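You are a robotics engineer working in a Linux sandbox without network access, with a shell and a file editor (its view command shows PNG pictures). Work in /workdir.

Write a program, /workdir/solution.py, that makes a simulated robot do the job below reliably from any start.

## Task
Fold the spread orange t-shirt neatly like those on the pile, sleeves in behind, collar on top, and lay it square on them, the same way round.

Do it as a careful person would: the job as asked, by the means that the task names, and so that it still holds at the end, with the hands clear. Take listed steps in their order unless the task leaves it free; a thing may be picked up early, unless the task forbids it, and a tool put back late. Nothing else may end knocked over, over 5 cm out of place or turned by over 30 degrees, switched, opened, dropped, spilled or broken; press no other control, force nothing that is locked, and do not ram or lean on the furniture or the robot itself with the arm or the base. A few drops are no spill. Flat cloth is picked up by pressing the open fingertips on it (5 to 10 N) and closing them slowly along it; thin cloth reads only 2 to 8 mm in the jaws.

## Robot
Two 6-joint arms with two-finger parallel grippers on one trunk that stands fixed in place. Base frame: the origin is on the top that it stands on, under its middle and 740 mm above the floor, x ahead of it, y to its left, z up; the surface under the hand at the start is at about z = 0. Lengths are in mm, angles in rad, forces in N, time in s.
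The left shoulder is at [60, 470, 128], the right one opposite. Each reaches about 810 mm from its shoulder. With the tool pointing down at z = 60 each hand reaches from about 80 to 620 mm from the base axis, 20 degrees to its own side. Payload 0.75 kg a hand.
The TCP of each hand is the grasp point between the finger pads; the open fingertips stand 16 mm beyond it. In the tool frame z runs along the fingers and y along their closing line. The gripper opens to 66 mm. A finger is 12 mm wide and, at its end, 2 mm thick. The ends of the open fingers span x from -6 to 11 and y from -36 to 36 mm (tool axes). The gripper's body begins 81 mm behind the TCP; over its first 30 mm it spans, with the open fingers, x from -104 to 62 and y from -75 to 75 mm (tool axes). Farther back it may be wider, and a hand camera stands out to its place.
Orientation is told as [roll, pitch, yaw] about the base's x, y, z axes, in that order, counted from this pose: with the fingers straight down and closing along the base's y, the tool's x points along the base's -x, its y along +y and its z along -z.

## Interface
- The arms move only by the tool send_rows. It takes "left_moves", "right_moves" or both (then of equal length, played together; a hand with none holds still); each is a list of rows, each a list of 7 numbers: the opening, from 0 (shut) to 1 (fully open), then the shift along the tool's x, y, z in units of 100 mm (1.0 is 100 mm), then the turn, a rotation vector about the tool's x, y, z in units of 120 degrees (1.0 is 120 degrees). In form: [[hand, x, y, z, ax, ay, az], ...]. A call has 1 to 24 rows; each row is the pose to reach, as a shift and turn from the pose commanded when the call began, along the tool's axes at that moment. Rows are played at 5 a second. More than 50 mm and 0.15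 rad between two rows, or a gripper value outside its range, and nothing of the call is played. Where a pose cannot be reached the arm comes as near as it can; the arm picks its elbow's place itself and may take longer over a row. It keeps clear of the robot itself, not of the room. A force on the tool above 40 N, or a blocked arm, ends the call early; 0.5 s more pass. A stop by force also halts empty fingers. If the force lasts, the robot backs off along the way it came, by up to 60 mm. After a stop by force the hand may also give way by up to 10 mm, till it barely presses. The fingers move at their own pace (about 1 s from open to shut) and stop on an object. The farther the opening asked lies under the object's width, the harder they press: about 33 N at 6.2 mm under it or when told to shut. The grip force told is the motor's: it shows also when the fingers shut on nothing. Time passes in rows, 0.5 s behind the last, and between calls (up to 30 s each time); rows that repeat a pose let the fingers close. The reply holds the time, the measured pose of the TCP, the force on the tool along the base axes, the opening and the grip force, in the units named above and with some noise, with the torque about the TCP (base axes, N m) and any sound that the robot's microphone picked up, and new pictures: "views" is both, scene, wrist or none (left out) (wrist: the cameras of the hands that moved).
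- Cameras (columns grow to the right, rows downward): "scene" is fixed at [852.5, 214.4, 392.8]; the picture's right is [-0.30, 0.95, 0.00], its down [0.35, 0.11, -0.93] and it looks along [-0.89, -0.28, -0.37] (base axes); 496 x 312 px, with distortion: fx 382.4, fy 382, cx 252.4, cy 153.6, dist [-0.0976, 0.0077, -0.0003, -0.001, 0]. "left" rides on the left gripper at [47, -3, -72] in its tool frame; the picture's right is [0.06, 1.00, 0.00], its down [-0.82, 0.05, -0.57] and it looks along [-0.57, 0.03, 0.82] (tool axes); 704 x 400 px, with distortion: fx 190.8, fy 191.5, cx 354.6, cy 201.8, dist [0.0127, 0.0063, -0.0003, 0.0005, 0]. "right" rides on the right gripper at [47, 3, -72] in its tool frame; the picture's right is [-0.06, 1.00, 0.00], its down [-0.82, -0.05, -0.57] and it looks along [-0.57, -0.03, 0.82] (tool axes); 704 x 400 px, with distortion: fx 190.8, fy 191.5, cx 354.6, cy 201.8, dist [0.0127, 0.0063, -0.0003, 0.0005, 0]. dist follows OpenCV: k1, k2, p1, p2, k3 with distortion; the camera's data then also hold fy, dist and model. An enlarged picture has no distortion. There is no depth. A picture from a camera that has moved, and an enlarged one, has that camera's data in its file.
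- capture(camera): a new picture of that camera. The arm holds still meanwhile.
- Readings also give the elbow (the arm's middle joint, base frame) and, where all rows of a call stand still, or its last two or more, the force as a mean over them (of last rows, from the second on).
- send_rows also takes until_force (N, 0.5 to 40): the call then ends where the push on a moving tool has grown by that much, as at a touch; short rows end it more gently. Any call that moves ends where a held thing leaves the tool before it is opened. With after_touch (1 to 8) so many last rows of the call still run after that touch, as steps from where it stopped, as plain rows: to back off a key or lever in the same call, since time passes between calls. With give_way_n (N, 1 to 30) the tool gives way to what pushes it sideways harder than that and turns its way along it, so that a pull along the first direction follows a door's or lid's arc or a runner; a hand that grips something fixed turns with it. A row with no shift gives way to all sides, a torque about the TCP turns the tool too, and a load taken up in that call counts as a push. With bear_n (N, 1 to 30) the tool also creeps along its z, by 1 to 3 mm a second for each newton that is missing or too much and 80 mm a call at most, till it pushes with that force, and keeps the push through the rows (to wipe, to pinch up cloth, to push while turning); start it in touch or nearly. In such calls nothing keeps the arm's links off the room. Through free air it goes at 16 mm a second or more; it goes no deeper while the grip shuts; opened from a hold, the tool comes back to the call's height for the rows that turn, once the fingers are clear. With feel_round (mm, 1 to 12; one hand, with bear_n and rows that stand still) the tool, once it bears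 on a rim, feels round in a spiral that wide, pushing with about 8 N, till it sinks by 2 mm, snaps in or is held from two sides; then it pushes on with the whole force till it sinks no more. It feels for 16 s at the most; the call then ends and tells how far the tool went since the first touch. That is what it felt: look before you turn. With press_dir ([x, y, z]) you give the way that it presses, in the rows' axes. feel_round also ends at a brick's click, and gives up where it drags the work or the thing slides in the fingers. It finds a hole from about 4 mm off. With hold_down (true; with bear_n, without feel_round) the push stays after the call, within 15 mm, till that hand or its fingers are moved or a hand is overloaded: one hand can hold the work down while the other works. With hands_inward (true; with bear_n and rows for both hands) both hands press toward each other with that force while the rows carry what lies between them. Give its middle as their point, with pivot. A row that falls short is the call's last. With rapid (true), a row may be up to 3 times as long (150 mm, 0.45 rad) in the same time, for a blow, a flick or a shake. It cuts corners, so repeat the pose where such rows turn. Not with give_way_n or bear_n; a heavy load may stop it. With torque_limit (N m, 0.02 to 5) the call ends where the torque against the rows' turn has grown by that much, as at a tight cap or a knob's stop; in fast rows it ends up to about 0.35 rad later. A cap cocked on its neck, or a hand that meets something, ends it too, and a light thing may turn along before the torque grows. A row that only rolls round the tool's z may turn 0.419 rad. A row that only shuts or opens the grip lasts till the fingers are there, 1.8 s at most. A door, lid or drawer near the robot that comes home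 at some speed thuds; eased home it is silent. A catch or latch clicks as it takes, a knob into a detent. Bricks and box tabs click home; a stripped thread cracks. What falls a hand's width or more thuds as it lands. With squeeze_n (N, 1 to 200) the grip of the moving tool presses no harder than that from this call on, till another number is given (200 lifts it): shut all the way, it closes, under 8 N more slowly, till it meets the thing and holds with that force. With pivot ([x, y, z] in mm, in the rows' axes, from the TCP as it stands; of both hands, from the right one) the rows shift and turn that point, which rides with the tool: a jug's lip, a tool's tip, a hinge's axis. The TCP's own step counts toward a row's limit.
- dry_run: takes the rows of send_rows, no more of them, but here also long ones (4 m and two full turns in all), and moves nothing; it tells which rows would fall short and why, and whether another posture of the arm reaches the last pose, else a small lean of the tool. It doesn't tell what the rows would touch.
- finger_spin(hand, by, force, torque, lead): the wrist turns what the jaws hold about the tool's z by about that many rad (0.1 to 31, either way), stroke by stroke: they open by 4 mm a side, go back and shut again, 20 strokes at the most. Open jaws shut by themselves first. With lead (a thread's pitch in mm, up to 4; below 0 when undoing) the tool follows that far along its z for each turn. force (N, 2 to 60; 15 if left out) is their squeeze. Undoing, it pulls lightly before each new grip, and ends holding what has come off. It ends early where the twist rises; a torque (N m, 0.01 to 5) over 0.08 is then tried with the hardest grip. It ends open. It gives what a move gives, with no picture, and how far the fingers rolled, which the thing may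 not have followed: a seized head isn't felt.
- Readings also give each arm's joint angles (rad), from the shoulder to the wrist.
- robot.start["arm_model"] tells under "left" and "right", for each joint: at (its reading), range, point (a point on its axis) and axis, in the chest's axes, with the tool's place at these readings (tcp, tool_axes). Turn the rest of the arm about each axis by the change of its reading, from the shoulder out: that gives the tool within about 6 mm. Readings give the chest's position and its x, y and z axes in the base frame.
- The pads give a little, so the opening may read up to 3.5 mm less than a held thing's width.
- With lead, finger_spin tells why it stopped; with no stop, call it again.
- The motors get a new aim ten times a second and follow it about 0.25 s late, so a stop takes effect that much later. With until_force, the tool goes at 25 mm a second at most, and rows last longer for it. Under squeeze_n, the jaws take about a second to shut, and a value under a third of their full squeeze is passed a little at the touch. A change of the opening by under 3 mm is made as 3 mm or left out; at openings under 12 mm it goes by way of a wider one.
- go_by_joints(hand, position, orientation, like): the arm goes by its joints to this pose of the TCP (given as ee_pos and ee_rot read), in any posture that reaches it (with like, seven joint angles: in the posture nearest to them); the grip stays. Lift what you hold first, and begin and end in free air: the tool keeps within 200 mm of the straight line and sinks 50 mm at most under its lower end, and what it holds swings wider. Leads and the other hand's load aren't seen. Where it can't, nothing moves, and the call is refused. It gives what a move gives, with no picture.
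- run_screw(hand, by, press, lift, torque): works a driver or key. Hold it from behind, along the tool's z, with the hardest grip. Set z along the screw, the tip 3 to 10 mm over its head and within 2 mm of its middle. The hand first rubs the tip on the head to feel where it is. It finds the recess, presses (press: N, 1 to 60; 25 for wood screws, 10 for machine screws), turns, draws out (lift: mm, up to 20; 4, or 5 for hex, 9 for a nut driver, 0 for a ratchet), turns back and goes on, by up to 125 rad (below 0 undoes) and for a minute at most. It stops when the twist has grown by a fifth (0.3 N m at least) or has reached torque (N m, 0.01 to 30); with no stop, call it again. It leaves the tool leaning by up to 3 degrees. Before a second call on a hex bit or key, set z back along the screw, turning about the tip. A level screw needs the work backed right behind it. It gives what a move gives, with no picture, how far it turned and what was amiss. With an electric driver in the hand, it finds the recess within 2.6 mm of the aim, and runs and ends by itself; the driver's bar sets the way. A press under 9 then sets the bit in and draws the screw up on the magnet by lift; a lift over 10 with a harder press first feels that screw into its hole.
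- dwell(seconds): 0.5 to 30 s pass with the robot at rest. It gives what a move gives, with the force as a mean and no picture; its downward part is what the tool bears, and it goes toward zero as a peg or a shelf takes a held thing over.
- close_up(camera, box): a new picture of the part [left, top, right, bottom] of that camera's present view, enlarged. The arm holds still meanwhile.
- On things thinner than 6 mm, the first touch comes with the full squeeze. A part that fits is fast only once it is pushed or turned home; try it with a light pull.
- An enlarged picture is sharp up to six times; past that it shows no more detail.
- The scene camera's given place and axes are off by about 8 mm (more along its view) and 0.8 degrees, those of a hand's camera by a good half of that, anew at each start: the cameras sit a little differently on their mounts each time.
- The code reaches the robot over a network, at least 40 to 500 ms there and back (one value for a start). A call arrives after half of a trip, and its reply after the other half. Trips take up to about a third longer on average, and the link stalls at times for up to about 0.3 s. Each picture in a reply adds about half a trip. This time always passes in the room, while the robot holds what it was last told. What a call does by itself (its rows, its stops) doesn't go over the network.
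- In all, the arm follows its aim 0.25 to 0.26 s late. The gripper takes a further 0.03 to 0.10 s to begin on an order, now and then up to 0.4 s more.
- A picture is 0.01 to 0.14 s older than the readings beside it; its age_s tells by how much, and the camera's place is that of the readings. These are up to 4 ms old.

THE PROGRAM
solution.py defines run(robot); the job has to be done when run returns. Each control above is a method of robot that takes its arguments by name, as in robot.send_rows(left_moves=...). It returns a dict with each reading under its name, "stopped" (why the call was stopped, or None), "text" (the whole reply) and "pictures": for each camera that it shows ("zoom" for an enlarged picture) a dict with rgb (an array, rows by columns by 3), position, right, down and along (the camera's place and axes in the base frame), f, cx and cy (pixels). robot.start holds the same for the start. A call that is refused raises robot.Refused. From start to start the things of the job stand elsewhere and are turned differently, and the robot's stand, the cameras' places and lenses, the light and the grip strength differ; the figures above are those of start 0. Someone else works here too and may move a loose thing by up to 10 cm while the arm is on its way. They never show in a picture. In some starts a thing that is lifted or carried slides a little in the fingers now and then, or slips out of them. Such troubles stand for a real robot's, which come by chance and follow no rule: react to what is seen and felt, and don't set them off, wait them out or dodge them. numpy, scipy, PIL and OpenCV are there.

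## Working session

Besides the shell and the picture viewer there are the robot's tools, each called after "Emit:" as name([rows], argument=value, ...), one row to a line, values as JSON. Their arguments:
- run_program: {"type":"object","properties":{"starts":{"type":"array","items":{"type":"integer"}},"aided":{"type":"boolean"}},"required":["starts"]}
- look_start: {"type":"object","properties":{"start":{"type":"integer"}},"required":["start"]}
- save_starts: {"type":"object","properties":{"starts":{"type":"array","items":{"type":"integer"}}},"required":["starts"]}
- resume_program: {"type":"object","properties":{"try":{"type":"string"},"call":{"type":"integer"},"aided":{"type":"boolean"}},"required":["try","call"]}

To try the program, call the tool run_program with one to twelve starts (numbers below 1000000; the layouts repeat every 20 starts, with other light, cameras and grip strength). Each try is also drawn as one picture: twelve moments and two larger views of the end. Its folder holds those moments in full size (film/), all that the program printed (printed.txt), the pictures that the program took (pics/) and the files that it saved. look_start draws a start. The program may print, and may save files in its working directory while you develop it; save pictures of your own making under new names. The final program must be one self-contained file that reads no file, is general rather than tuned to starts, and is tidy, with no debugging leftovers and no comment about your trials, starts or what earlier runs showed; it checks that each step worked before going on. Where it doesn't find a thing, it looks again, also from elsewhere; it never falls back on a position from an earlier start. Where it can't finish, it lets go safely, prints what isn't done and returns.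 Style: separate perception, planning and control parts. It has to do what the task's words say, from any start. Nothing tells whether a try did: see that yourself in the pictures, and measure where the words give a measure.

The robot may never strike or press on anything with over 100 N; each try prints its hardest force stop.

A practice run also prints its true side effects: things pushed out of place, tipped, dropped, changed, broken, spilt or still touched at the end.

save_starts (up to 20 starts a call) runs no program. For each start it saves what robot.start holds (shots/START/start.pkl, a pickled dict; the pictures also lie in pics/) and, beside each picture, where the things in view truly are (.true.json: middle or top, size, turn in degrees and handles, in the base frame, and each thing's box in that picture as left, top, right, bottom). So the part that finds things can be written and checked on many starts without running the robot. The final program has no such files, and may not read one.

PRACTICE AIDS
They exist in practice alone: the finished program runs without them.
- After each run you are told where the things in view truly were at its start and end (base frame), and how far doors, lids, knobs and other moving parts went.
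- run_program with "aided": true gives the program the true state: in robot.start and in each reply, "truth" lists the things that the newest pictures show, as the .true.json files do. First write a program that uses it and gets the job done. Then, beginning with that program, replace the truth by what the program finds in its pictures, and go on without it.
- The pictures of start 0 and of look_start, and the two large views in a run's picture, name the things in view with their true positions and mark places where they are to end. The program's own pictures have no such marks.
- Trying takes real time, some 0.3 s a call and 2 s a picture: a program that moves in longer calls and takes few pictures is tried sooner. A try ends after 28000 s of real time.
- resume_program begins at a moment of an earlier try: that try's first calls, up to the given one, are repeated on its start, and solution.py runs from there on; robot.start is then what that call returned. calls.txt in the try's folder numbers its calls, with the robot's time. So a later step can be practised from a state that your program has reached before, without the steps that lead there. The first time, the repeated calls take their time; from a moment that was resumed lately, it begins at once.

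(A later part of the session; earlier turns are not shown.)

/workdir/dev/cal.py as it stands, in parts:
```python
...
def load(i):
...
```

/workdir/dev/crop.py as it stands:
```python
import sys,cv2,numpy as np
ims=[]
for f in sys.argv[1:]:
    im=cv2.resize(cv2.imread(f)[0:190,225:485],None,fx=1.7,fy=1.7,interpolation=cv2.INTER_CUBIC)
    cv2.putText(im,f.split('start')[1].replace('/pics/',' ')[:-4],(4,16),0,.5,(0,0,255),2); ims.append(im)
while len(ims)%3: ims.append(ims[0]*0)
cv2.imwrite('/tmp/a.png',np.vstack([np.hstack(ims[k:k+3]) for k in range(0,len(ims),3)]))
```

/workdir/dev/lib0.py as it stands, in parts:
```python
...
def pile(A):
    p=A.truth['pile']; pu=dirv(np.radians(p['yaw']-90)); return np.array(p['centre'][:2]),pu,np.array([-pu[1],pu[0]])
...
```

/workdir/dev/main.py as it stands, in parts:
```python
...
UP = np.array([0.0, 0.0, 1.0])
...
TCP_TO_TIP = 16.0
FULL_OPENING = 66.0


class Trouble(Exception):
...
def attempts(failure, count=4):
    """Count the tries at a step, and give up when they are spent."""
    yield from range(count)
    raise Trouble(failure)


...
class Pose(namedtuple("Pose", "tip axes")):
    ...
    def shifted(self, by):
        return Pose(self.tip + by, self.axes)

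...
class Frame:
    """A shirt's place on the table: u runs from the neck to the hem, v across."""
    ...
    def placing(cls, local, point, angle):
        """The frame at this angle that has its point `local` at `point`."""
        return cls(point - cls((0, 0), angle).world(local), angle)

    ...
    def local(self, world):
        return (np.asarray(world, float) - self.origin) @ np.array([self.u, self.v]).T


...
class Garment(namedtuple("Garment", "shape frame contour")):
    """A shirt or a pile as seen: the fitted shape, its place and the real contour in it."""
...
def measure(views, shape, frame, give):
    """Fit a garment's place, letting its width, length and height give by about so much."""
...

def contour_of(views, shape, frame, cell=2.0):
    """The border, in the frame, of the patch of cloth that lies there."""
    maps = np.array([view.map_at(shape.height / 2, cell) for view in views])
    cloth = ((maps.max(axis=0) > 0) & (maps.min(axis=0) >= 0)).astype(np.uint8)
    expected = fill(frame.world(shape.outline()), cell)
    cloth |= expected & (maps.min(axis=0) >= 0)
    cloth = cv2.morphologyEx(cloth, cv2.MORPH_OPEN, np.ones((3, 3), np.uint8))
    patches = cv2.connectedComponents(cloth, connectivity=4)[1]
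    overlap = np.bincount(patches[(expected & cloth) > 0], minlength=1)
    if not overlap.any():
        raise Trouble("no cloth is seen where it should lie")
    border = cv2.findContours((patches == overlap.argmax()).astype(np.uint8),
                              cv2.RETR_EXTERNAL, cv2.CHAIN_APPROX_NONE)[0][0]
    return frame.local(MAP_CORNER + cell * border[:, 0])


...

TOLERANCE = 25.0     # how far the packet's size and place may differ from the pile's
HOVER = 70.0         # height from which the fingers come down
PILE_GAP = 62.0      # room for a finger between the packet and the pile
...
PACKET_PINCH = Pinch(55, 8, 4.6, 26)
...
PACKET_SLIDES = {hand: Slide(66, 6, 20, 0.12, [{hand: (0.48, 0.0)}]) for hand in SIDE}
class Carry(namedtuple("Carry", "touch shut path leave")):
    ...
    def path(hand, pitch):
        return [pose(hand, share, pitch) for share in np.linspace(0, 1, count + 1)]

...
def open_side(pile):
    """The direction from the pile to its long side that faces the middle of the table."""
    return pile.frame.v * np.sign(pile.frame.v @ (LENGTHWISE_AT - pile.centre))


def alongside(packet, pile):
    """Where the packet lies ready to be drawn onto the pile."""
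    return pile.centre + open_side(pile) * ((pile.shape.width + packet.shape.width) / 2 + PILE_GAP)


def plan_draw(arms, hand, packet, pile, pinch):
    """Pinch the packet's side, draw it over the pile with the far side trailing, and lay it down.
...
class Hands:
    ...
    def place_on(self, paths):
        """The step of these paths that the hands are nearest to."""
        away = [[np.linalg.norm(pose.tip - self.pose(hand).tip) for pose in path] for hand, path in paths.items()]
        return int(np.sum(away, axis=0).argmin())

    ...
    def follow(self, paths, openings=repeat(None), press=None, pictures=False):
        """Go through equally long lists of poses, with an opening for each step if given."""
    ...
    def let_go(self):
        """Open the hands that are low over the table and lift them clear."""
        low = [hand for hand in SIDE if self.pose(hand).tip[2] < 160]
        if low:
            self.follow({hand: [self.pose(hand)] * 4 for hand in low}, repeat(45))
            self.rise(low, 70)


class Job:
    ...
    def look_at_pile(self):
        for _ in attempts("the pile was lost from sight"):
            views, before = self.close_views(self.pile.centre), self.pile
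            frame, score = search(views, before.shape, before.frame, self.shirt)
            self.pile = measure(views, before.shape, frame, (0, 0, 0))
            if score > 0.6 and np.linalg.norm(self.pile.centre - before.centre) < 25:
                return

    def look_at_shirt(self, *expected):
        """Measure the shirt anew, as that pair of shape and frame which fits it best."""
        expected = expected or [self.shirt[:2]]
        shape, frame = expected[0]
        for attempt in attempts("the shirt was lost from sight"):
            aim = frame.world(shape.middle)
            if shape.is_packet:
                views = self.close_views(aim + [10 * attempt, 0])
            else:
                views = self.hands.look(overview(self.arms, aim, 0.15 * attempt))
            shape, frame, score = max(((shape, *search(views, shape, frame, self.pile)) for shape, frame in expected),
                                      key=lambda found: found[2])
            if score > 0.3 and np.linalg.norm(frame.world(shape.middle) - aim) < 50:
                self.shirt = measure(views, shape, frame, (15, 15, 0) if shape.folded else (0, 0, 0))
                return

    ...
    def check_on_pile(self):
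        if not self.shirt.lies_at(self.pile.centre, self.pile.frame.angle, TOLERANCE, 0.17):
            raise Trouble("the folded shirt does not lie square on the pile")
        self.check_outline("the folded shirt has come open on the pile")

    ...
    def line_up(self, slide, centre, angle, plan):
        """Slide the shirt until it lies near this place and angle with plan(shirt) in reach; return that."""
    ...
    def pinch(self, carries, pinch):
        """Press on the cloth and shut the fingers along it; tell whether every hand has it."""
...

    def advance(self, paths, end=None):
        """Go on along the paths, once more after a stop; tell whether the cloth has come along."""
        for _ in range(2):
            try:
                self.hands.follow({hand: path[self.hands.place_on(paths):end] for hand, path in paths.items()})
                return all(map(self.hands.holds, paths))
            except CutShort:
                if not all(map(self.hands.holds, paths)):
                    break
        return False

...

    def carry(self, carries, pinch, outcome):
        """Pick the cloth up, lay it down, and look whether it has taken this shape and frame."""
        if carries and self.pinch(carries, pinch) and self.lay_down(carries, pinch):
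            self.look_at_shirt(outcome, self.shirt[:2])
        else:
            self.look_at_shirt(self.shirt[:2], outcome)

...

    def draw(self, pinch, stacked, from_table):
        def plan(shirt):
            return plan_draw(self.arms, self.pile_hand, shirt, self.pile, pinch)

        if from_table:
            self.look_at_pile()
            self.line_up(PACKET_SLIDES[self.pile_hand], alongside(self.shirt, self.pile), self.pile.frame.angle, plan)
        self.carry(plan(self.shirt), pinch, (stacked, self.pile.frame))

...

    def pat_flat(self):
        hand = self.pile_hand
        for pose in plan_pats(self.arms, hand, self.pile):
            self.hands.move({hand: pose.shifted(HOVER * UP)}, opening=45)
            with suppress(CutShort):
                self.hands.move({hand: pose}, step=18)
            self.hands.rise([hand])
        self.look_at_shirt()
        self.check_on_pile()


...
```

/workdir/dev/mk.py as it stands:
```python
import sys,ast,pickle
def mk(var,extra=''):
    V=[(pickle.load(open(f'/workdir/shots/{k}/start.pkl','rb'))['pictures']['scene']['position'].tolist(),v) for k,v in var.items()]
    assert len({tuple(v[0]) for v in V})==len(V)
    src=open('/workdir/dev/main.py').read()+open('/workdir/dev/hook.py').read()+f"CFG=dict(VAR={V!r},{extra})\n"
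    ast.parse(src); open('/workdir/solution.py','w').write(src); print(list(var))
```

Emit:
run_program(starts=[1,2,3,4,5,6,7,8,10,11], aided=true)

```text
start 1: the program ran to its end; ended at 131 s after 45 calls; force stops 0; side effects: none; picture: runs/047_start1/film.png
truly, at the start (base frame, mm): orange t-shirt middle [364.0, 116.0, 2.0], its own corners (two of the hem, then the upper outer ends) [[574.0, 309.0, 2.0], [613.0, -22.0, 2.0], [280.0, -147.0, 3.0], [220.0, 354.0, 3.0]], the middle of its top edge [163.0, 93.0, 2.0], 100% lying open; folded orange t-shirt middle [437.0, -297.0, 31.0], turned 91.0 degrees; folded orange t-shirt middle [439.0, -300.0, 10.0], turned 89.0 degrees
truly, at the end (base frame, mm): orange t-shirt middle [244.0, -5.0, 12.0], its own corners (two of the hem, then the upper outer ends) [[138.0, -39.0, 18.0], [137.0, 128.0, 13.0], [258.0, -45.0, 17.0], [246.0, -26.0, 5.0]], the middle of its top edge [145.0, -3.0, 7.0], 32% lying open
 File "solution.py", line 974, in fold_in_half
    raise Trouble("the folded shirt differs in size from those on the pile")
<run_path>.Trouble: the folded shirt differs in size from those on the pile

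start 2: the program ran to its end; ended at 222 s after 88 calls; force stops 0; side effects: none; picture: runs/047_start2/film.png
truly, at the start (base frame, mm): orange t-shirt middle [356.0, 129.0, 2.0], its own corners (two of the hem, then the upper outer ends) [[594.0, 286.0, 2.0], [580.0, -47.0, 2.0], [231.0, -118.0, 3.0], [252.0, 386.0, 3.0]], the middle of its top edge [153.0, 138.0, 2.0], 100% lying open; folded orange t-shirt middle [437.0, -297.0, 31.0], turned 91.0 degrees; folded orange t-shirt middle [439.0, -300.0, 10.0], turned 89.0 degrees
truly, at the end (base frame, mm): orange t-shirt middle [451.0, -299.0, 54.0], its own corners (two of the hem, then the upper outer ends) [[351.0, -336.0, 44.0], [356.0, -275.0, 56.0], [427.0, -229.0, 67.0], [460.0, -283.0, 46.0]], the middle of its top edge [350.0, -326.0, 54.0], 28% lying open; folded orange t-shirt middle [437.0, -300.0, 31.0], turned 91.0 degrees

start 3: the program ran to its end; ended at 116 s after 42 calls; force stops 0; side effects: none; picture: runs/047_start3/film.png
truly, at the start (base frame, mm): orange t-shirt middle [341.0, 117.0, 2.0], its own corners (two of the hem, then the upper outer ends) [[577.0, 278.0, 2.0], [568.0, -55.0, 2.0], [219.0, -132.0, 3.0], [233.0, 372.0, 3.0]], the middle of its top edge [138.0, 122.0, 2.0], 100% lying open; folded orange t-shirt middle [437.0, -297.0, 31.0], turned 91.0 degrees; folded orange t-shirt middle [439.0, -300.0, 10.0], turned 89.0 degrees
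truly, at the end (base frame, mm): orange t-shirt middle [309.0, 60.0, 3.0], its own corners (two of the hem, then the upper outer ends) [[489.0, -156.0, 2.0], [269.0, -142.0, 16.0], [84.0, 142.0, 1.0], [546.0, 194.0, 2.0]], the middle of its top edge [288.0, 257.0, 2.0], 96% lying open; folded orange t-shirt middle [437.0, -297.0, 31.0], turned 91.0 degrees; folded orange t-shirt middle [439.0, -300.0, 10.0], turned 89.0 degrees
 not stay folded in"):
             ~~~~~~~~^^^^^^^^^^^^^^^^^^^^^^^^^^^^^^^^^^
  File "solution.py", line 41, in attempts
    raise Trouble(failure)
<run_path>.Trouble: a side does not stay folded in

start 4: the program ran to its end; ended at 242 s after 88 calls; force stops 0; side effects: none; picture: runs/047_start4/film.png
truly, at the start (base frame, mm): orange t-shirt middle [351.0, 167.0, 2.0], its own corners (two of the hem, then the upper outer ends) [[605.0, 296.0, 2.0], [554.0, -33.0, 2.0], [198.0, -65.0, 3.0], [277.0, 434.0, 3.0]], the middle of its top edge [151.0, 198.0, 2.0], 100% lying open; folded orange t-shirt middle [437.0, -297.0, 31.0], turned 91.0 degrees; folded orange t-shirt middle [439.0, -300.0, 10.0], turned 89.0 degrees
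truly, at the end (base frame, mm): orange t-shirt middle [452.0, -300.0, 52.0], its own corners (two of the hem, then the upper outer ends) [[343.0, -338.0, 53.0], [336.0, -260.0, 54.0], [443.0, -313.0, 47.0], [446.0, -348.0, 66.0]], the middle of its top edge [356.0, -307.0, 53.0], 28% lying open; folded orange t-shirt middle [437.0, -299.0, 31.0], turned 91.0 degrees; folded orange t-shirt middle [439.0, -300.0, 10.0], turned 89.0 degrees

start 5: the program ran to its end; ended at 242 s after 89 calls; force stops 0; side effects: none; picture: runs/047_start5/film.png
truly, at the start (base frame, mm): orange t-shirt middle [352.0, 139.0, 2.0], its own corners (two of the hem, then the upper outer ends) [[577.0, 314.0, 2.0], [590.0, -18.0, 2.0], [247.0, -118.0, 3.0], [227.0, 386.0, 3.0]], the middle of its top edge [149.0, 131.0, 2.0], 100% lying open; folded orange t-shirt middle [437.0, -297.0, 31.0], turned 91.0 degrees; folded orange t-shirt middle [439.0, -300.0, 10.0], turned 89.0 degrees
truly, at the end (base frame, mm): orange t-shirt middle [449.0, -299.0, 53.0], its own corners (two of the hem, then the upper outer ends) [[343.0, -336.0, 61.0], [340.0, -258.0, 52.0], [436.0, -324.0, 55.0], [467.0, -317.0, 49.0]], the middle of its top edge [352.0, -304.0, 58.0], 27% lying open; folded orange t-shirt middle [437.0, -298.0, 31.0], turned 91.0 degrees; folded orange t-shirt middle [439.0, -300.0, 10.0], turned 89.0 degrees

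start 6: the program ran to its end; ended at 230 s after 86 calls; force stops 0; side effects: none; picture: runs/047_start6/film.png
truly, at the start (base frame, mm): orange t-shirt middle [390.0, 55.0, 2.0], its own corners (two of the hem, then the upper outer ends) [[623.0, 219.0, 2.0], [619.0, -114.0, 2.0], [272.0, -196.0, 3.0], [278.0, 309.0, 3.0]], the middle of its top edge [187.0, 58.0, 2.0], 100% lying open; folded orange t-shirt middle [437.0, -347.0, 31.0], turned 91.0 degrees; folded orange t-shirt middle [439.0, -350.0, 10.0], turned 89.0 degrees
truly, at the end (base frame, mm): orange t-shirt middle [445.0, -348.0, 53.0], its own corners (two of the hem, then the upper outer ends) [[349.0, -376.0, 51.0], [348.0, -319.0, 52.0], [421.0, -381.0, 56.0], [407.0, -304.0, 51.0]], the middle of its top edge [343.0, -345.0, 66.0], 27% lying open; folded orange t-shirt middle [437.0, -347.0, 31.0], turned 91.0 degrees

start 7: the program ran to its end; ended at 275 s after 89 calls; force stops 0; side effects: none; picture: runs/047_start7/film.png
truly, at the start (base frame, mm): orange t-shirt middle [333.0, 154.0, 2.0], its own corners (two of the hem, then the upper outer ends) [[542.0, 348.0, 2.0], [583.0, 17.0, 2.0], [250.0, -110.0, 3.0], [188.0, 391.0, 3.0]], the middle of its top edge [132.0, 130.0, 2.0], 100% lying open; folded orange t-shirt middle [437.0, -297.0, 31.0], turned 91.0 degrees; folded orange t-shirt middle [439.0, -300.0, 10.0], turned 89.0 degrees
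truly, at the end (base frame, mm): orange t-shirt middle [454.0, -301.0, 53.0], its own corners (two of the hem, then the upper outer ends) [[347.0, -335.0, 52.0], [344.0, -257.0, 53.0], [436.0, -330.0, 60.0], [482.0, -317.0, 46.0]], the middle of its top edge [353.0, -295.0, 58.0], 28% lying open; folded orange t-shirt middle [437.0, -297.0, 31.0], turned 91.0 degrees; folded orange t-shirt middle [439.0, -300.0, 10.0], turned 89.0 degrees

start 8: the program ran to its end; ended at 189 s after 63 calls; force stops 0; side effects: none; picture: runs/047_start8/film.png
truly, at the start (base frame, mm): orange t-shirt middle [385.0, 120.0, 2.0], its own corners (two of the hem, then the upper outer ends) [[611.0, 294.0, 2.0], [622.0, -39.0, 2.0], [278.0, -136.0, 3.0], [262.0, 368.0, 3.0]], the middle of its top edge [182.0, 113.0, 2.0], 100% lying open; folded orange t-shirt middle [437.0, -297.0, 31.0], turned 91.0 degrees; folded orange t-shirt middle [439.0, -300.0, 10.0], turned 89.0 degrees
truly, at the end (base frame, mm): orange t-shirt middle [337.0, 15.0, 11.0], its own corners (two of the hem, then the upper outer ends) [[136.0, -14.0, 17.0], [149.0, 26.0, 14.0], [414.0, 8.0, 23.0], [290.0, 14.0, 24.0]], the middle of its top edge [483.0, 24.0, 21.0], 41% lying open; folded orange t-shirt middle [437.0, -297.0, 31.0], turned 91.0 degrees; folded orange t-shirt middle [439.0, -300.0, 10.0], turned 89.0 degrees
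alf"):
             ~~~~~~~~^^^^^^^^^^^^^^^^^^^^^^^^^^^^^^^^^^^^^^^^^^
  File "solution.py", line 41, in attempts
    raise Trouble(failure)
<run_path>.Trouble: the shirt does not stay folded in half

start 10: the program ran to its end; ended at 334 s after 98 calls; force stops 0; side effects: none; picture: runs/047_start10/film.png
truly, at the start (base frame, mm): orange t-shirt middle [332.0, 112.0, 2.0], its own corners (two of the hem, then the upper outer ends) [[581.0, 251.0, 2.0], [543.0, -80.0, 2.0], [189.0, -126.0, 3.0], [246.0, 375.0, 3.0]], the middle of its top edge [130.0, 135.0, 2.0], 100% lying open; folded orange t-shirt middle [437.0, -297.0, 31.0], turned 91.0 degrees; folded orange t-shirt middle [439.0, -300.0, 10.0], turned 89.0 degrees
truly, at the end (base frame, mm): orange t-shirt middle [451.0, -108.0, 34.0], its own corners (two of the hem, then the upper outer ends) [[345.0, -95.0, 42.0], [349.0, -97.0, 21.0], [436.0, -106.0, 51.0], [462.0, -117.0, 12.0]], the middle of its top edge [351.0, -75.0, 32.0], 19% lying open; folded orange t-shirt middle [443.0, -206.0, 31.0], turned 87.0 degrees; folded orange t-shirt middle [441.0, -258.0, 10.0], turned 87.0 degrees
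ile was lost from sight"):
             ~~~~~~~~^^^^^^^^^^^^^^^^^^^^^^^^^^^^^^^^
  File "solution.py", line 41, in attempts
    raise Trouble(failure)
<run_path>.Trouble: the pile was lost from sight

start 11: the program ran to its end; ended at 208 s after 83 calls; force stops 0; side effects: none; picture: runs/047_start11/film.png
truly, at the start (base frame, mm): orange t-shirt middle [345.0, 103.0, 2.0], its own corners (two of the hem, then the upper outer ends) [[572.0, 276.0, 2.0], [581.0, -57.0, 2.0], [237.0, -153.0, 3.0], [223.0, 352.0, 3.0]], the middle of its top edge [142.0, 97.0, 2.0], 100% lying open; folded orange t-shirt middle [437.0, -297.0, 31.0], turned 91.0 degrees; folded orange t-shirt middle [439.0, -300.0, 10.0], turned 89.0 degrees
truly, at the end (base frame, mm): orange t-shirt middle [446.0, -254.0, 49.0], its own corners (two of the hem, then the upper outer ends) [[344.0, -293.0, 48.0], [342.0, -217.0, 53.0], [428.0, -293.0, 57.0], [451.0, -240.0, 46.0]], the middle of its top edge [344.0, -256.0, 56.0], 25% lying open; folded orange t-shirt middle [437.0, -297.0, 31.0], turned 91.0 degrees; folded orange t-shirt middle [439.0, -300.0, 10.0], turned 89.0 degrees
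```

```bash
cd /workdir; for s in 10 11; do sed -n '/== lay_on/,$p' runs/047_start$s/log.txt | cut -c1-140 | grep ' P \|search\|measure\|DROP\|still\|==' | head -24; ls runs/047_start$s/pics/*right.png | sed 's/.*pics.//' | tail -n +19 | tr '\n' ' '; done; cat dev/off.py
```

```text
== lay_on_pile
search [ 345. -302.] 0.02 score 0.86 cpu 0.0
measure c [ 437.  -298.1] neck [ 346.9 -300.9] a 1.8 WLH [176.7 211.5  35.8] misfit 9.6 ext [-15. -94.] [206.  95.] cpu 0.1
still_there True cpu 0.0
  181.6 r 13 P [446.6, -103.3, 5.0] err [4.1, -1.8, -0.0] F [-1.6, -2.0, 10.5] gap 5.0 
DROP {'step': 'lay_on_pile', 'call': 2, 'row': 6, 'hands': 'r'} 14
search [ 358. -206.] 0.24 score 0.45 cpu 0.0
search [ 346. -213.] 0.03 score 0.53 cpu 0.0
search [ 352. -198.] 0.14 score 0.50 cpu 0.0
search [ 346. -217.] 0.13 score 0.58 cpu 0.0
measure c [ 433.4 -252.5] neck [ 347.4 -255.2] a 1.8 WLH [246.6 203.3  58.8] misfit 16.3 ext [ -16. -138.] [205. 133.] cpu 0.1
still_there True cpu 0.0
  216.2 r 13 P [447.0, -334.4, 50.8] err [2.9, -7.6, -14.5] F [0.7, -3.6, 8.2] gap 0.0 
search [ 354. -218.] 0.03 score 0.55 cpu 0.0
search [ 356. -192.] 0.13 score 0.62 cpu 0.0
search [ 354. -213.] 0.03 score 0.56 cpu 0.0
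search [ 356. -187.] 0.13 score 0.63 cpu 0.0
measure c [ 438.9 -226.7] neck [ 353.3 -229.9] a 2.2 WLH [255.6 202.7  58.8] misfit 20.1 ext [ -18. -142.] [209. 140.] cpu 0.1
still_there True cpu 0.0
  245.9 r 13 P [453.1, -309.0, 50.8] err [3.9, -6.6, -15.3] F [2.0, -3.4, 6.2] gap 0.0 
search [ 359. -203.] 0.04 score 0.56 cpu 0.0
search [ 356. -172.] 0.13 score 0.65 cpu 0.0
search [ 359. -203.] 0.04 score 0.57 cpu 0.0
search [ 356. -172.] 0.13 score 0.66 cpu 0.0
052_right.png 054_right.png 062_right.png 064_right.png 065_right.png 070_right.png 072_right.png 073_right.png 075_right.png 076_right.png 085_right.png 086_right.png 088_right.png 089_right.png 090_right.png 096_right.png 098_right.png 099_right.png 100_right.png 102_right.png 108_right.png 109_right.png 110_right.png 111_right.png 113_right.png 118_right.png 120_right.png 121_right.png 122_right.png 123_right.png 125_right.png 126_right.png 127_right.png 128_right.png 130_right.png 131_right.png 132_right.png 133_right.png == lay_on_pile
search [ 338. -302.] 0.03 score 0.85 cpu 0.0
measure c [ 430.5 -299. ] neck [ 338.6 -301.2] a 1.4 WLH [177.6 214.5  34.6] misfit 8.4 ext [-18. -94.] [208.  94.] cpu 0.1
still_there True cpu 0.0
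  155.5 r 13 P [441.1, -106.1, 5.0] err [4.4, -0.1, 1.6] F [-0.4, -2.4, 10.4] gap 6.6 
DROP {'step': 'lay_on_pile', 'call': 2, 'row': 10, 'hands': 'r'} 18
search [ 358. -144.] -0.54 score 0.19 cpu 0.0
search [ 351. -267.] 0.02 score 0.41 cpu 0.0
search [ 351. -160.] -0.34 score 0.25 cpu 0.0
search [ 346. -267.] 0.02 score 0.47 cpu 0.0
measure c [ 428.6 -279.7] neck [ 340.2 -286.2] a 4.2 WLH [201.9 208.   57.5] misfit 16.2 ext [ -21. -111.] [213. 113.] cpu 0.1
== pat_flat
search [ 347. -282.] 0.07 score 0.55 cpu 0.0
measure c [ 428.8 -279.8] neck [ 340.4 -285.3] a 3.6 WLH [202.  207.9  57.5] misfit 14.5 ext [ -21. -111.] [208. 112.] cpu 0.1
050_right.png 052_right.png 060_right.png 061_right.png 063_right.png 068_right.png 069_right.png 071_right.png 072_right.png 074_right.png 083_right.png 084_right.png 085_right.png 087_right.png 108_right.png 110_right.png import sys,pickle,json,glob,os,re; sys.path.insert(0,'/workdir/dev')
import main; from main import *
np.set_printoptions(precision=1,suppress=True,linewidth=200)
S0=pickle.load(open('/workdir/shots/0/start.pkl','rb'))
def pic(f):
    p=json.load(open(f[:-4]+'.json')); p['rgb']=cv2.imread(f)[:,:,::-1].copy()
    for k in('position','right','down','along'): p[k]=np.array(p[k])
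    return p
def AX(p):
    u,_,v=np.linalg.svd(np.array([p[k] for k in('right','down','along')]).T); return u@v
class Run:
    def __init__(s,d):
        s.d=d='/workdir/runs/'+d; n=int(d.split('start')[1])
        s.dump=pickle.load(open(d+'/dump.pkl','rb'))
        st=pickle.load(open(d+'/start.pkl' if os.path.exists(d+'/start.pkl') else f'/workdir/shots/{n}/start.pkl','rb'))
        s.arms={h:Arm(st['arm_model'][h],np.array(st['chest position'])) for h in SIDE}; s.mount={}
        for h in SIDE:
            if s.dump: s.arms[h].errors=np.array(s.dump[0][2]['err'][h])
            A=Rotation.from_euler('xyz',st[h+'_ee_rot']).as_matrix()@FINGERS_DOWN; t=st[h+'_ee_pos']+16*A[:,2]; p=st['pictures'][h]
            s.mount[h]=(A.T@(p['position']-t),A.T@AX(p))
        s.files=sorted(f for f in glob.glob(d+'/pics/*.png') if re.search('(left|right).png',f))
    def view(s,f,shut=True):
        if not f.startswith('/'): f=s.d+'/pics/'+f+'.png'
        h='left' if 'left' in f else 'right'; p=pic(f); A=AX(p)@s.mount[h][1].T
        v=View(s.arms[h],Pose(p['position']-A@s.mount[h][0],A),p,shut); v.rgb=p['rgb']; v.name=f[14:-4].replace('/pics',''); return v
    def garment(s,i,k):
        g=s.dump[i][2][k]; sh=Shape(np.array(g[0]),*g[1:5]); return Garment(sh,Frame(*g[5:]),sh.outline())
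def proj(v,P):
    place,axes=v.camera(); q=(np.asarray(P,float)-place)@axes; t=q[...,:2]/np.maximum(q[...,2:],1); return t*v._stretch(t)*v.focus+v.centre
def ortho(v,c,z,r=150,k=1.5,g=None,edges=True):
    a=np.arange(-r,r,1/k); Y,X=np.meshgrid(c[1]-a,c[0]-a)
    im=cv2.remap(v.rgb,proj(v,np.dstack([X,Y,X*0+z])).astype(np.float32),None,cv2.INTER_CUBIC)[:,:,::-1].copy()
    px=lambda P:np.rint((r+np.array(c)-P)[:,::-1]*k).astype(np.int32)
    if g is not None: cv2.polylines(im,[px(g.frame.world(g.shape.outline()))],True,(255,0,0),1)
    if edges:
        for p in px(v.edges_at(z)[0]): cv2.circle(im,tuple(map(int,p)),1,(0,0,0),-1)
    cv2.putText(im,v.name,(3,12),0,.4,(0,0,160),1)
    return im
def tile(ims,cols,out='/tmp/a.png'):
    while len(ims)%cols: ims.append(ims[0]*0)
    cv2.imwrite(out,np.vstack([np.hstack(ims[k:k+cols]) for k in range(0,len(ims),cols)]))
def kind(v,box=(0,0,704,240),k=0.9):
    im=v.rgb[:,:,::-1].copy(); im[v.kind>0]=im[v.kind>0]*.75+[0,0,63]; im[v.kind<0]=im[v.kind<0]*.75+[63,0,0]
    im=cv2.resize(im[box[1]:box[3],box[0]:box[2]],None,fx=k,fy=k,interpolation=cv2.INTER_NEAREST)
    t=v.edge_rays[:len(v.edge_rays)//2,:2]
    for p in (t*v._stretch(t)*v.focus+v.centre-box[:2]+.5)*k: cv2.circle(im,tuple(map(int,p)),1,(0,255,0),-1)
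    return im
```

```bash
cd /workdir; R=runs/047_start; python3 dev/crop.py ${R}10/pics/088_right.png ${R}10/pics/089_right.png ${R}10/pics/099_right.png ${R}11/pics/085_right.png ${R}11/pics/087_right.png ${R}5/pics/$(ls ${R}5/pics | grep right.png | tail -1); sed -n '/DROP/,$p' runs/047_start10/log.txt | sed -n 12,24p | cut -c1-140
```

```text
  18.0 l 11 - [498.3, 245.7, 172.2] err [0.8, -0.1, -2.4] F [-4.6, 2.5, -1.9] gap 3.4 
  18.0 r 11 - [474.0, -69.7, 168.4] err [2.3, -0.1, -1.1] F [-4.3, -3.7, -2.6] gap 2.6 
  21.2 l 9 - [320.9, 278.4, 166.6] err [-0.7, -1.4, -2.2] F [3.6, -1.5, 0.5] gap 3.4 
  21.2 r 9 - [320.9, -78.4, 166.6] err [-1.1, -1.3, -5.0] F [3.8, 3.0, -0.1] gap 2.6 
  23.8 l 6 - [317.0, 263.4, 322.8] err [-1.8, 1.2, 0.6] F [0.1, 0.5, -1.5] gap 3.4 
  23.8 r 6 - [317.0, -63.4, 322.8] err [0.3, -1.0, 0.5] F [-1.4, -3.0, -2.8] gap 2.6 
search [127. 140.] -0.14 score 0.91 cpu 0.2
calibrate [[0, 0], [-4, 31], [-16, 54], [-3, 69], [32, 157], [94, 264], [189, 203], [172, 167], [435, 166], [434, 0]] [134.1 134.7] -6.6 agr
   TRUTH {'corners': [[246, 375, 3], [189, -126, 3], [543, -80, 2], [581, 251, 2]], 'top_z': 8, 'own_corners': [[581, 251, 2], [543, -80, 2]
== find_pile
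  31.1 l 15 - [342.4, 320.0, 351.6] err [0.6, -0.7, -0.2] F [-2.0, 2.0, -3.4] gap 3.4 
  31.1 r 15 - [342.4, -320.0, 351.6] err [-1.9, -1.9, 1.0] F [1.2, 1.1, 0.7] gap 2.6 
search [ 343. -301.] 0.06 score 0.84 cpu 0.1
```

View /tmp/a.png

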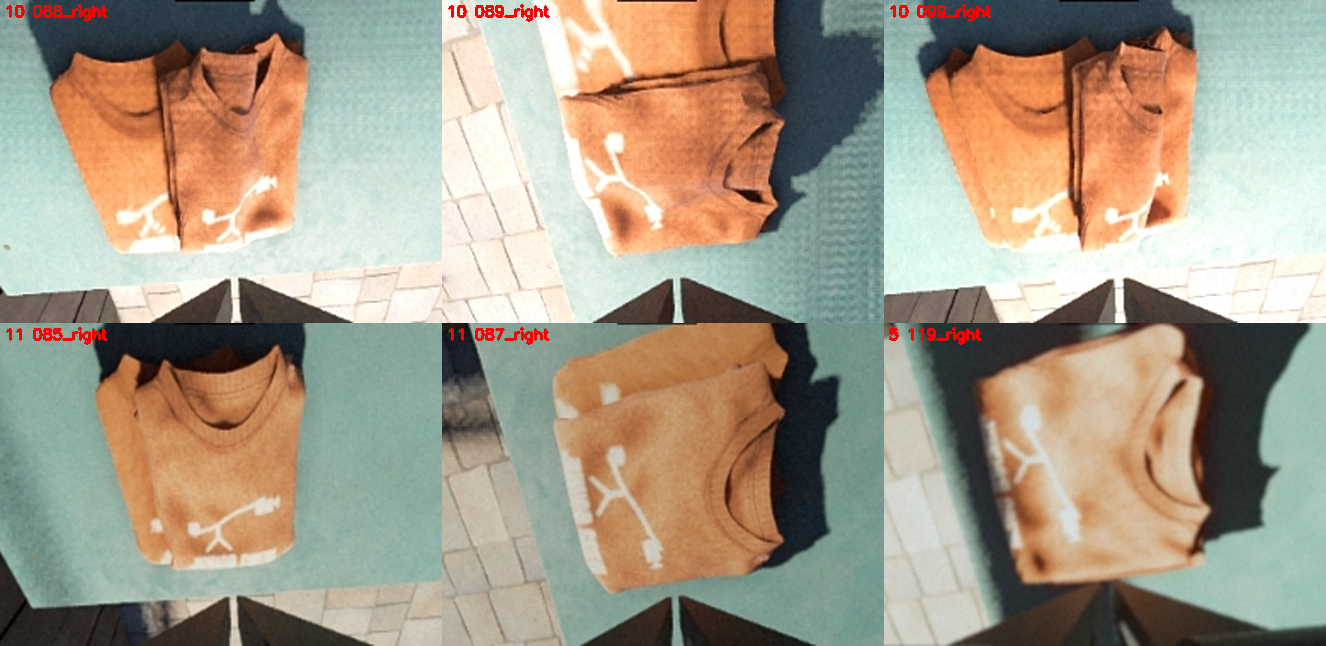

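```bash
cd /workdir; python3 - <<'E'
import glob,re,pickle,numpy as np
rows=[]
for f in sorted(glob.glob('runs/03[89]*/log.txt')+glob.glob('runs/04[0-7]*/log.txt')):
    L=open(f).read()
    if '== lay_on' not in L: continue
    P=L[L.find('== lay_on'):]
    m=[(np.array(c.split(),float),np.array(w.split(),float),float(mf)) for c,w,mf in re.findall(r'measure c \[(.*?)\].* WLH \[(.*?)\] misfit (\S+)',P)]
    D=pickle.load(open(f[:-7]+'dump.pkl','rb'))
    if len(m)<2 or not D or D[-1][0] not in('lay_on_pile','pat_flat'): continue
    t=D[-1][3]['shirt']['centre'][1]-D[-1][3]['pile']['centre'][1]
    for k in m[1:]:
        if k[1][2]<45: continue
        off=k[0][1]-m[0][0][1]; dw=(k[1][0]-m[0][1][0])/2
        rows.append((round(off+dw),round(-off+dw),round(off),round(t),k[2],f[5:-8]))
a=np.array([r[:5] for r in rows]); print(len(a),a.mean(0),a.std(0))
print(sorted(rows)[-9:]); print(sorted(rows,key=lambda r:r[1])[-5:]); print(sorted(rows,key=lambda r:r[4])[-5:])
E
```

```text
62 [ 8.32258065  5.09677419  1.56451613  1.80645161 18.01935484] [6.29586191 4.55684412 4.20683379 8.35664447 5.85071925]
[(13, 6, 4, 4, 26.9, '038_start46'), (14, 7, 4, 3, 21.3, '046_start8'), (14, 9, 2, -2, 28.9, '041_start46'), (15, -5, 10, 13, 32.1, '038_start66'), (15, 0, 7, 8, 21.9, '046_start9'), (15, 2, 6, 4, 14.1, '038_start0'), (15, 2, 7, 8, 21.1, '046_start9'), (31, -7, 19, 43, 14.5, '047_start11'), (31, -7, 19, 43, 16.2, '047_start11')]
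[(7, 12, -3, -4, 12.4, '047_start7'), (7, 13, -3, -1, 13.3, '047_start4'), (7, 14, -4, -4, 16.3, '047_start7'), (11, 15, -2, 1, 13.3, '047_start2'), (11, 15, -2, 1, 11.1, '047_start2')]
[(12, 3, 4, 5, 29.7, '038_start18'), (12, 6, 3, 4, 30.1, '046_start5'), (15, -5, 10, 13, 32.1, '038_start66'), (11, 7, 2, 8, 32.8, '039_start106'), (11, 4, 3, 5, 36.6, '038_start1')]
```

```bash
cd /workdir; python3 - <<'E'
s=open('dev/main.py').read()
def rep(a,b):
    global s
    assert s.count(a)==1,a
    s=s.replace(a,b)
a=s.index('    def advance(self, paths'); b=s.index('    def carry(self, carries, pinch, outcome)')
s=s[:a]+'''    def advance(self, paths, end, enough):
        """Go on along the paths, once more after a stop; tell whether enough hands brought the cloth."""
        for _ in range(2):
            try:
                self.hands.follow({hand: path[self.hands.place_on(paths):end] for hand, path in paths.items()})
                return enough(map(self.hands.holds, paths))
            except CutShort:
                if not enough(map(self.hands.holds, paths)):
                    break
        return False

    def lay_down(self, carries, pinch):
        """Take the pinched cloth to the end of its path and let go; tell whether it got there.

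        A corner that slips falls back before the top of the arc and forward after it,
        and the other hand goes the same way.
        """
        paths = {hand: carry.path for hand, carry in carries.items()}
        lifted, top = 5, 8
        if self.advance(paths, lifted, all) and self.advance(paths, top, all) and self.advance(paths, None, any):
            self.hands.follow({hand: carry.path[-1:] * 5 + carry.leave for hand, carry in carries.items()},
                              repeat(pinch.release))
            return True
        if any(map(self.hands.holds, paths)):
            self.hands.follow({hand: carry.path[self.hands.place_on(paths)::-1] + [carry.touch.shifted(10 * UP)]
                               for hand, carry in carries.items()})
        self.hands.let_go()
        return False

'''+s[b:]
a=s.index('    def draw(self, pinch'); b=s.index('    def pat_flat(self):')
s=s[:a]+'''    def draw(self, packet, pinch, from_table):
        def plan(shirt):
            return plan_draw(self.arms, self.pile_hand, shirt, self.pile, pinch)

        if from_table:
            self.shirt = self.shirt._replace(shape=packet)
            self.look_at_pile()
            self.line_up(PACKET_SLIDES[self.pile_hand], alongside(self.shirt, self.pile), self.pile.frame.angle, plan)
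        stacked = packet._replace(height=packet.height + self.pile.shape.height)
        self.carry(plan(self.shirt), pinch, (stacked, self.pile.frame))

    def lay_on_pile(self):
        packet = self.shirt.shape
        tries = attempts("the folded shirt does not get onto the pile", 5)
        while (short := (self.shirt.centre - self.pile.centre) @ open_side(self.pile)) > TOLERANCE:
            # A shallow pinch leaves the packet smoothest, a deeper one is surer to take all layers.
            opening = min(PACKET_PINCH.opening + 7 * next(tries), FULL_OPENING)
            self.draw(packet, PACKET_PINCH._replace(opening=opening), from_table=short > 0.75 * packet.width)
        self.check_on_pile()

'''+s[b:]
rep('''                self.shirt = measure(views, shape, frame, (15, 15, 0) if shape.folded else (0, 0, 0))
''','''                seen = measure(views, shape, frame, (15, 15, 0) if shape.folded else (0, 0, 0))
                self.shirt = tell_from_pile(seen, shape, self.pile) if shape.is_packet else seen
''')
rep('''def contour_of(''','''def tell_from_pile(seen, packet, pile):
    """A packet partly on the pile shows as one patch with it; place it by its drooping overhang."""
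    offset = pile.frame.local(seen.centre)[1]
    overhang = abs(offset) + (seen.shape.width - pile.shape.width) / 2
    if not TOLERANCE < overhang < packet.width:
        return seen
    droop = np.interp(overhang / packet.width, [0, 0.55, 1], [0, pile.shape.height, 0])
    centre = seen.centre + (np.copysign(overhang + droop, offset) - offset) * pile.frame.v
    frame = Frame.placing(packet.middle, centre, seen.frame.angle)
    return Garment(packet, frame, frame.local(seen.border))


def contour_of(''')
rep('''TOLERANCE = 25.0     # how far the packet's size and place may differ from the pile's
''','')
rep('''FULL_OPENING = 66.0
''','''FULL_OPENING = 66.0
TOLERANCE = 25.0     # how far the packet's size and place may differ from the pile's
''')
open('dev/main.py','w').write(s)
E
cd dev; python3 - <<'E'
from mk import mk
D=lambda step,call,row,hands:{'_DROP':dict(step=step,call=call,row=row,hands=hands)}
mk({1:D('fold_near_side',3,4,'l'),3:D('fold_near_side',3,2,'r'),
4:D('fold_far_side',3,2,'l'),5:D('lay_on_pile',3,0,'r'),6:D('lay_on_pile',3,2,'r'),7:D('lay_on_pile',3,5,'r'),8:D('lay_on_pile',3,1,'r'),
10:D('lay_on_pile',3,3,'r'),11:D('lay_on_pile',3,7,'r')},'zoom=0')
E
```

```text
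[1, 3, 4, 5, 6, 7, 8, 10, 11]
```

Emit:
run_program(starts=[1,3,4,5,6,7,8,10,11], aided=true)

```text
start 1: the program ran to its end; ended at 213 s after 84 calls; force stops 0; side effects: none; picture: runs/048_start1/film.png
truly, at the start (base frame, mm): orange t-shirt middle [364.0, 116.0, 2.0], its own corners (two of the hem, then the upper outer ends) [[574.0, 309.0, 2.0], [613.0, -22.0, 2.0], [280.0, -147.0, 3.0], [220.0, 354.0, 3.0]], the middle of its top edge [163.0, 93.0, 2.0], 100% lying open; folded orange t-shirt middle [437.0, -297.0, 31.0], turned 91.0 degrees; folded orange t-shirt middle [439.0, -300.0, 10.0], turned 89.0 degrees
truly, at the end (base frame, mm): orange t-shirt middle [441.0, -294.0, 53.0], its own corners (two of the hem, then the upper outer ends) [[339.0, -341.0, 52.0], [332.0, -262.0, 52.0], [425.0, -249.0, 57.0], [424.0, -260.0, 47.0]], the middle of its top edge [341.0, -307.0, 49.0], 27% lying open; folded orange t-shirt middle [437.0, -297.0, 31.0], turned 91.0 degrees; folded orange t-shirt middle [439.0, -300.0, 10.0], turned 89.0 degrees

start 3: the program ran to its end; ended at 214 s after 84 calls; force stops 0; side effects: none; picture: runs/048_start3/film.png
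truly, at the start (base frame, mm): orange t-shirt middle [341.0, 117.0, 2.0], its own corners (two of the hem, then the upper outer ends) [[577.0, 278.0, 2.0], [568.0, -55.0, 2.0], [219.0, -132.0, 3.0], [233.0, 372.0, 3.0]], the middle of its top edge [138.0, 122.0, 2.0], 100% lying open; folded orange t-shirt middle [437.0, -297.0, 31.0], turned 91.0 degrees; folded orange t-shirt middle [439.0, -300.0, 10.0], turned 89.0 degrees
truly, at the end (base frame, mm): orange t-shirt middle [450.0, -300.0, 54.0], its own corners (two of the hem, then the upper outer ends) [[347.0, -322.0, 51.0], [343.0, -238.0, 58.0], [439.0, -330.0, 57.0], [473.0, -322.0, 46.0]], the middle of its top edge [347.0, -298.0, 54.0], 27% lying open; folded orange t-shirt middle [437.0, -297.0, 31.0], turned 91.0 degrees; folded orange t-shirt middle [439.0, -300.0, 10.0], turned 89.0 degrees

start 4: the program ran to its end; ended at 111 s after 37 calls; force stops 0; side effects: none; picture: runs/048_start4/film.png
truly, at the start (base frame, mm): orange t-shirt middle [351.0, 167.0, 2.0], its own corners (two of the hem, then the upper outer ends) [[605.0, 296.0, 2.0], [554.0, -33.0, 2.0], [198.0, -65.0, 3.0], [277.0, 434.0, 3.0]], the middle of its top edge [151.0, 198.0, 2.0], 100% lying open; folded orange t-shirt middle [437.0, -297.0, 31.0], turned 91.0 degrees; folded orange t-shirt middle [439.0, -300.0, 10.0], turned 89.0 degrees
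truly, at the end (base frame, mm): orange t-shirt middle [384.0, 48.0, 7.0], its own corners (two of the hem, then the upper outer ends) [[420.0, -170.0, 19.0], [353.0, -174.0, 14.0], [408.0, 141.0, 27.0], [445.0, 172.0, 26.0]], the middle of its top edge [365.0, 247.0, 2.0], 56% lying open; folded orange t-shirt middle [437.0, -297.0, 31.0], turned 91.0 degrees; folded orange t-shirt middle [439.0, -300.0, 10.0], turned 89.0 degrees
ne("the shirt has rucked up")
    ~~~~~~~~~~~~~~~~~~^^^^^^^^^^^^^^^^^^^^^^^^^^^
  File "solution.py", line 874, in check_outline
    raise Trouble(failure)
<run_path>.Trouble: the shirt has rucked up

start 5: the program ran to its end; ended at 250 s after 82 calls; force stops 0; side effects: none; picture: runs/048_start5/film.png
truly, at the start (base frame, mm): orange t-shirt middle [352.0, 139.0, 2.0], its own corners (two of the hem, then the upper outer ends) [[577.0, 314.0, 2.0], [590.0, -18.0, 2.0], [247.0, -118.0, 3.0], [227.0, 386.0, 3.0]], the middle of its top edge [149.0, 131.0, 2.0], 100% lying open; folded orange t-shirt middle [437.0, -297.0, 31.0], turned 91.0 degrees; folded orange t-shirt middle [439.0, -300.0, 10.0], turned 89.0 degrees
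truly, at the end (base frame, mm): orange t-shirt middle [450.0, -146.0, 25.0], its own corners (two of the hem, then the upper outer ends) [[341.0, -174.0, 31.0], [339.0, -140.0, 12.0], [443.0, -162.0, 32.0], [461.0, -182.0, 6.0]], the middle of its top edge [354.0, -163.0, 13.0], 19% lying open; folded orange t-shirt middle [436.0, -282.0, 31.0], turned 91.0 degrees
ile was lost from sight"):
             ~~~~~~~~^^^^^^^^^^^^^^^^^^^^^^^^^^^^^^^^
  File "solution.py", line 42, in attempts
    raise Trouble(failure)
<run_path>.Trouble: the pile was lost from sight

start 6: the program ran to its end; ended at 223 s after 73 calls; force stops 0; side effects: none; picture: runs/048_start6/film.png
truly, at the start (base frame, mm): orange t-shirt middle [390.0, 55.0, 2.0], its own corners (two of the hem, then the upper outer ends) [[623.0, 219.0, 2.0], [619.0, -114.0, 2.0], [272.0, -196.0, 3.0], [278.0, 309.0, 3.0]], the middle of its top edge [187.0, 58.0, 2.0], 100% lying open; folded orange t-shirt middle [437.0, -347.0, 31.0], turned 91.0 degrees; folded orange t-shirt middle [439.0, -350.0, 10.0], turned 89.0 degrees
truly, at the end (base frame, mm): orange t-shirt middle [448.0, -227.0, 31.0], its own corners (two of the hem, then the upper outer ends) [[344.0, -253.0, 37.0], [342.0, -196.0, 17.0], [435.0, -235.0, 39.0], [434.0, -242.0, 9.0]], the middle of its top edge [349.0, -224.0, 16.0], 23% lying open; folded orange t-shirt middle [437.0, -347.0, 31.0], turned 91.0 degrees
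ile was lost from sight"):
             ~~~~~~~~^^^^^^^^^^^^^^^^^^^^^^^^^^^^^^^^
  File "solution.py", line 42, in attempts
    raise Trouble(failure)
<run_path>.Trouble: the pile was lost from sight

start 7: the program ran to its end; ended at 293 s after 96 calls; force stops 0; side effects: none; picture: runs/048_start7/film.png
truly, at the start (base frame, mm): orange t-shirt middle [333.0, 154.0, 2.0], its own corners (two of the hem, then the upper outer ends) [[542.0, 348.0, 2.0], [583.0, 17.0, 2.0], [250.0, -110.0, 3.0], [188.0, 391.0, 3.0]], the middle of its top edge [132.0, 130.0, 2.0], 100% lying open; folded orange t-shirt middle [437.0, -297.0, 31.0], turned 91.0 degrees; folded orange t-shirt middle [439.0, -300.0, 10.0], turned 89.0 degrees
truly, at the end (base frame, mm): orange t-shirt middle [444.0, -301.0, 53.0], its own corners (two of the hem, then the upper outer ends) [[343.0, -348.0, 50.0], [337.0, -257.0, 52.0], [427.0, -330.0, 51.0], [448.0, -304.0, 46.0]], the middle of its top edge [341.0, -301.0, 54.0], 27% lying open; folded orange t-shirt middle [439.0, -300.0, 31.0], turned 92.0 degrees; folded orange t-shirt middle [441.0, -296.0, 10.0], turned 89.0 degrees

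start 8: the program ran to its end; ended at 262 s after 82 calls; force stops 0; side effects: none; picture: runs/048_start8/film.png
truly, at the start (base frame, mm): orange t-shirt middle [385.0, 120.0, 2.0], its own corners (two of the hem, then the upper outer ends) [[611.0, 294.0, 2.0], [622.0, -39.0, 2.0], [278.0, -136.0, 3.0], [262.0, 368.0, 3.0]], the middle of its top edge [182.0, 113.0, 2.0], 100% lying open; folded orange t-shirt middle [437.0, -297.0, 31.0], turned 91.0 degrees; folded orange t-shirt middle [439.0, -300.0, 10.0], turned 89.0 degrees
truly, at the end (base frame, mm): orange t-shirt middle [450.0, -143.0, 26.0], its own corners (two of the hem, then the upper outer ends) [[347.0, -180.0, 53.0], [343.0, -142.0, 11.0], [432.0, -150.0, 36.0], [460.0, -178.0, 5.0]], the middle of its top edge [351.0, -145.0, 14.0], 18% lying open; folded orange t-shirt middle [432.0, -277.0, 31.0], turned 88.0 degrees; folded orange t-shirt middle [434.0, -280.0, 10.0], turned 86.0 degrees
ile was lost from sight"):
             ~~~~~~~~^^^^^^^^^^^^^^^^^^^^^^^^^^^^^^^^
  File "solution.py", line 42, in attempts
    raise Trouble(failure)
<run_path>.Trouble: the pile was lost from sight

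start 10: the program ran to its end; ended at 279 s after 95 calls; force stops 0; side effects: none; picture: runs/048_start10/film.png
truly, at the start (base frame, mm): orange t-shirt middle [332.0, 112.0, 2.0], its own corners (two of the hem, then the upper outer ends) [[581.0, 251.0, 2.0], [543.0, -80.0, 2.0], [189.0, -126.0, 3.0], [246.0, 375.0, 3.0]], the middle of its top edge [130.0, 135.0, 2.0], 100% lying open; folded orange t-shirt middle [437.0, -297.0, 31.0], turned 91.0 degrees; folded orange t-shirt middle [439.0, -300.0, 10.0], turned 89.0 degrees
truly, at the end (base frame, mm): orange t-shirt middle [445.0, -306.0, 53.0], its own corners (two of the hem, then the upper outer ends) [[341.0, -343.0, 45.0], [337.0, -264.0, 56.0], [425.0, -325.0, 51.0], [436.0, -258.0, 50.0]], the middle of its top edge [341.0, -297.0, 54.0], 27% lying open; folded orange t-shirt middle [440.0, -289.0, 31.0], turned 91.0 degrees; folded orange t-shirt middle [441.0, -287.0, 10.0], turned 88.0 degrees

start 11: the program ran to its end; ended at 238 s after 96 calls; force stops 0; side effects: none; picture: runs/048_start11/film.png
truly, at the start (base frame, mm): orange t-shirt middle [345.0, 103.0, 2.0], its own corners (two of the hem, then the upper outer ends) [[572.0, 276.0, 2.0], [581.0, -57.0, 2.0], [237.0, -153.0, 3.0], [223.0, 352.0, 3.0]], the middle of its top edge [142.0, 97.0, 2.0], 100% lying open; folded orange t-shirt middle [437.0, -297.0, 31.0], turned 91.0 degrees; folded orange t-shirt middle [439.0, -300.0, 10.0], turned 89.0 degrees
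truly, at the end (base frame, mm): orange t-shirt middle [450.0, -303.0, 52.0], its own corners (two of the hem, then the upper outer ends) [[341.0, -348.0, 52.0], [338.0, -255.0, 53.0], [429.0, -342.0, 59.0], [469.0, -307.0, 46.0]], the middle of its top edge [353.0, -302.0, 48.0], 27% lying open; folded orange t-shirt middle [438.0, -290.0, 31.0], turned 92.0 degrees; folded orange t-shirt middle [440.0, -294.0, 10.0], turned 89.0 degrees
```

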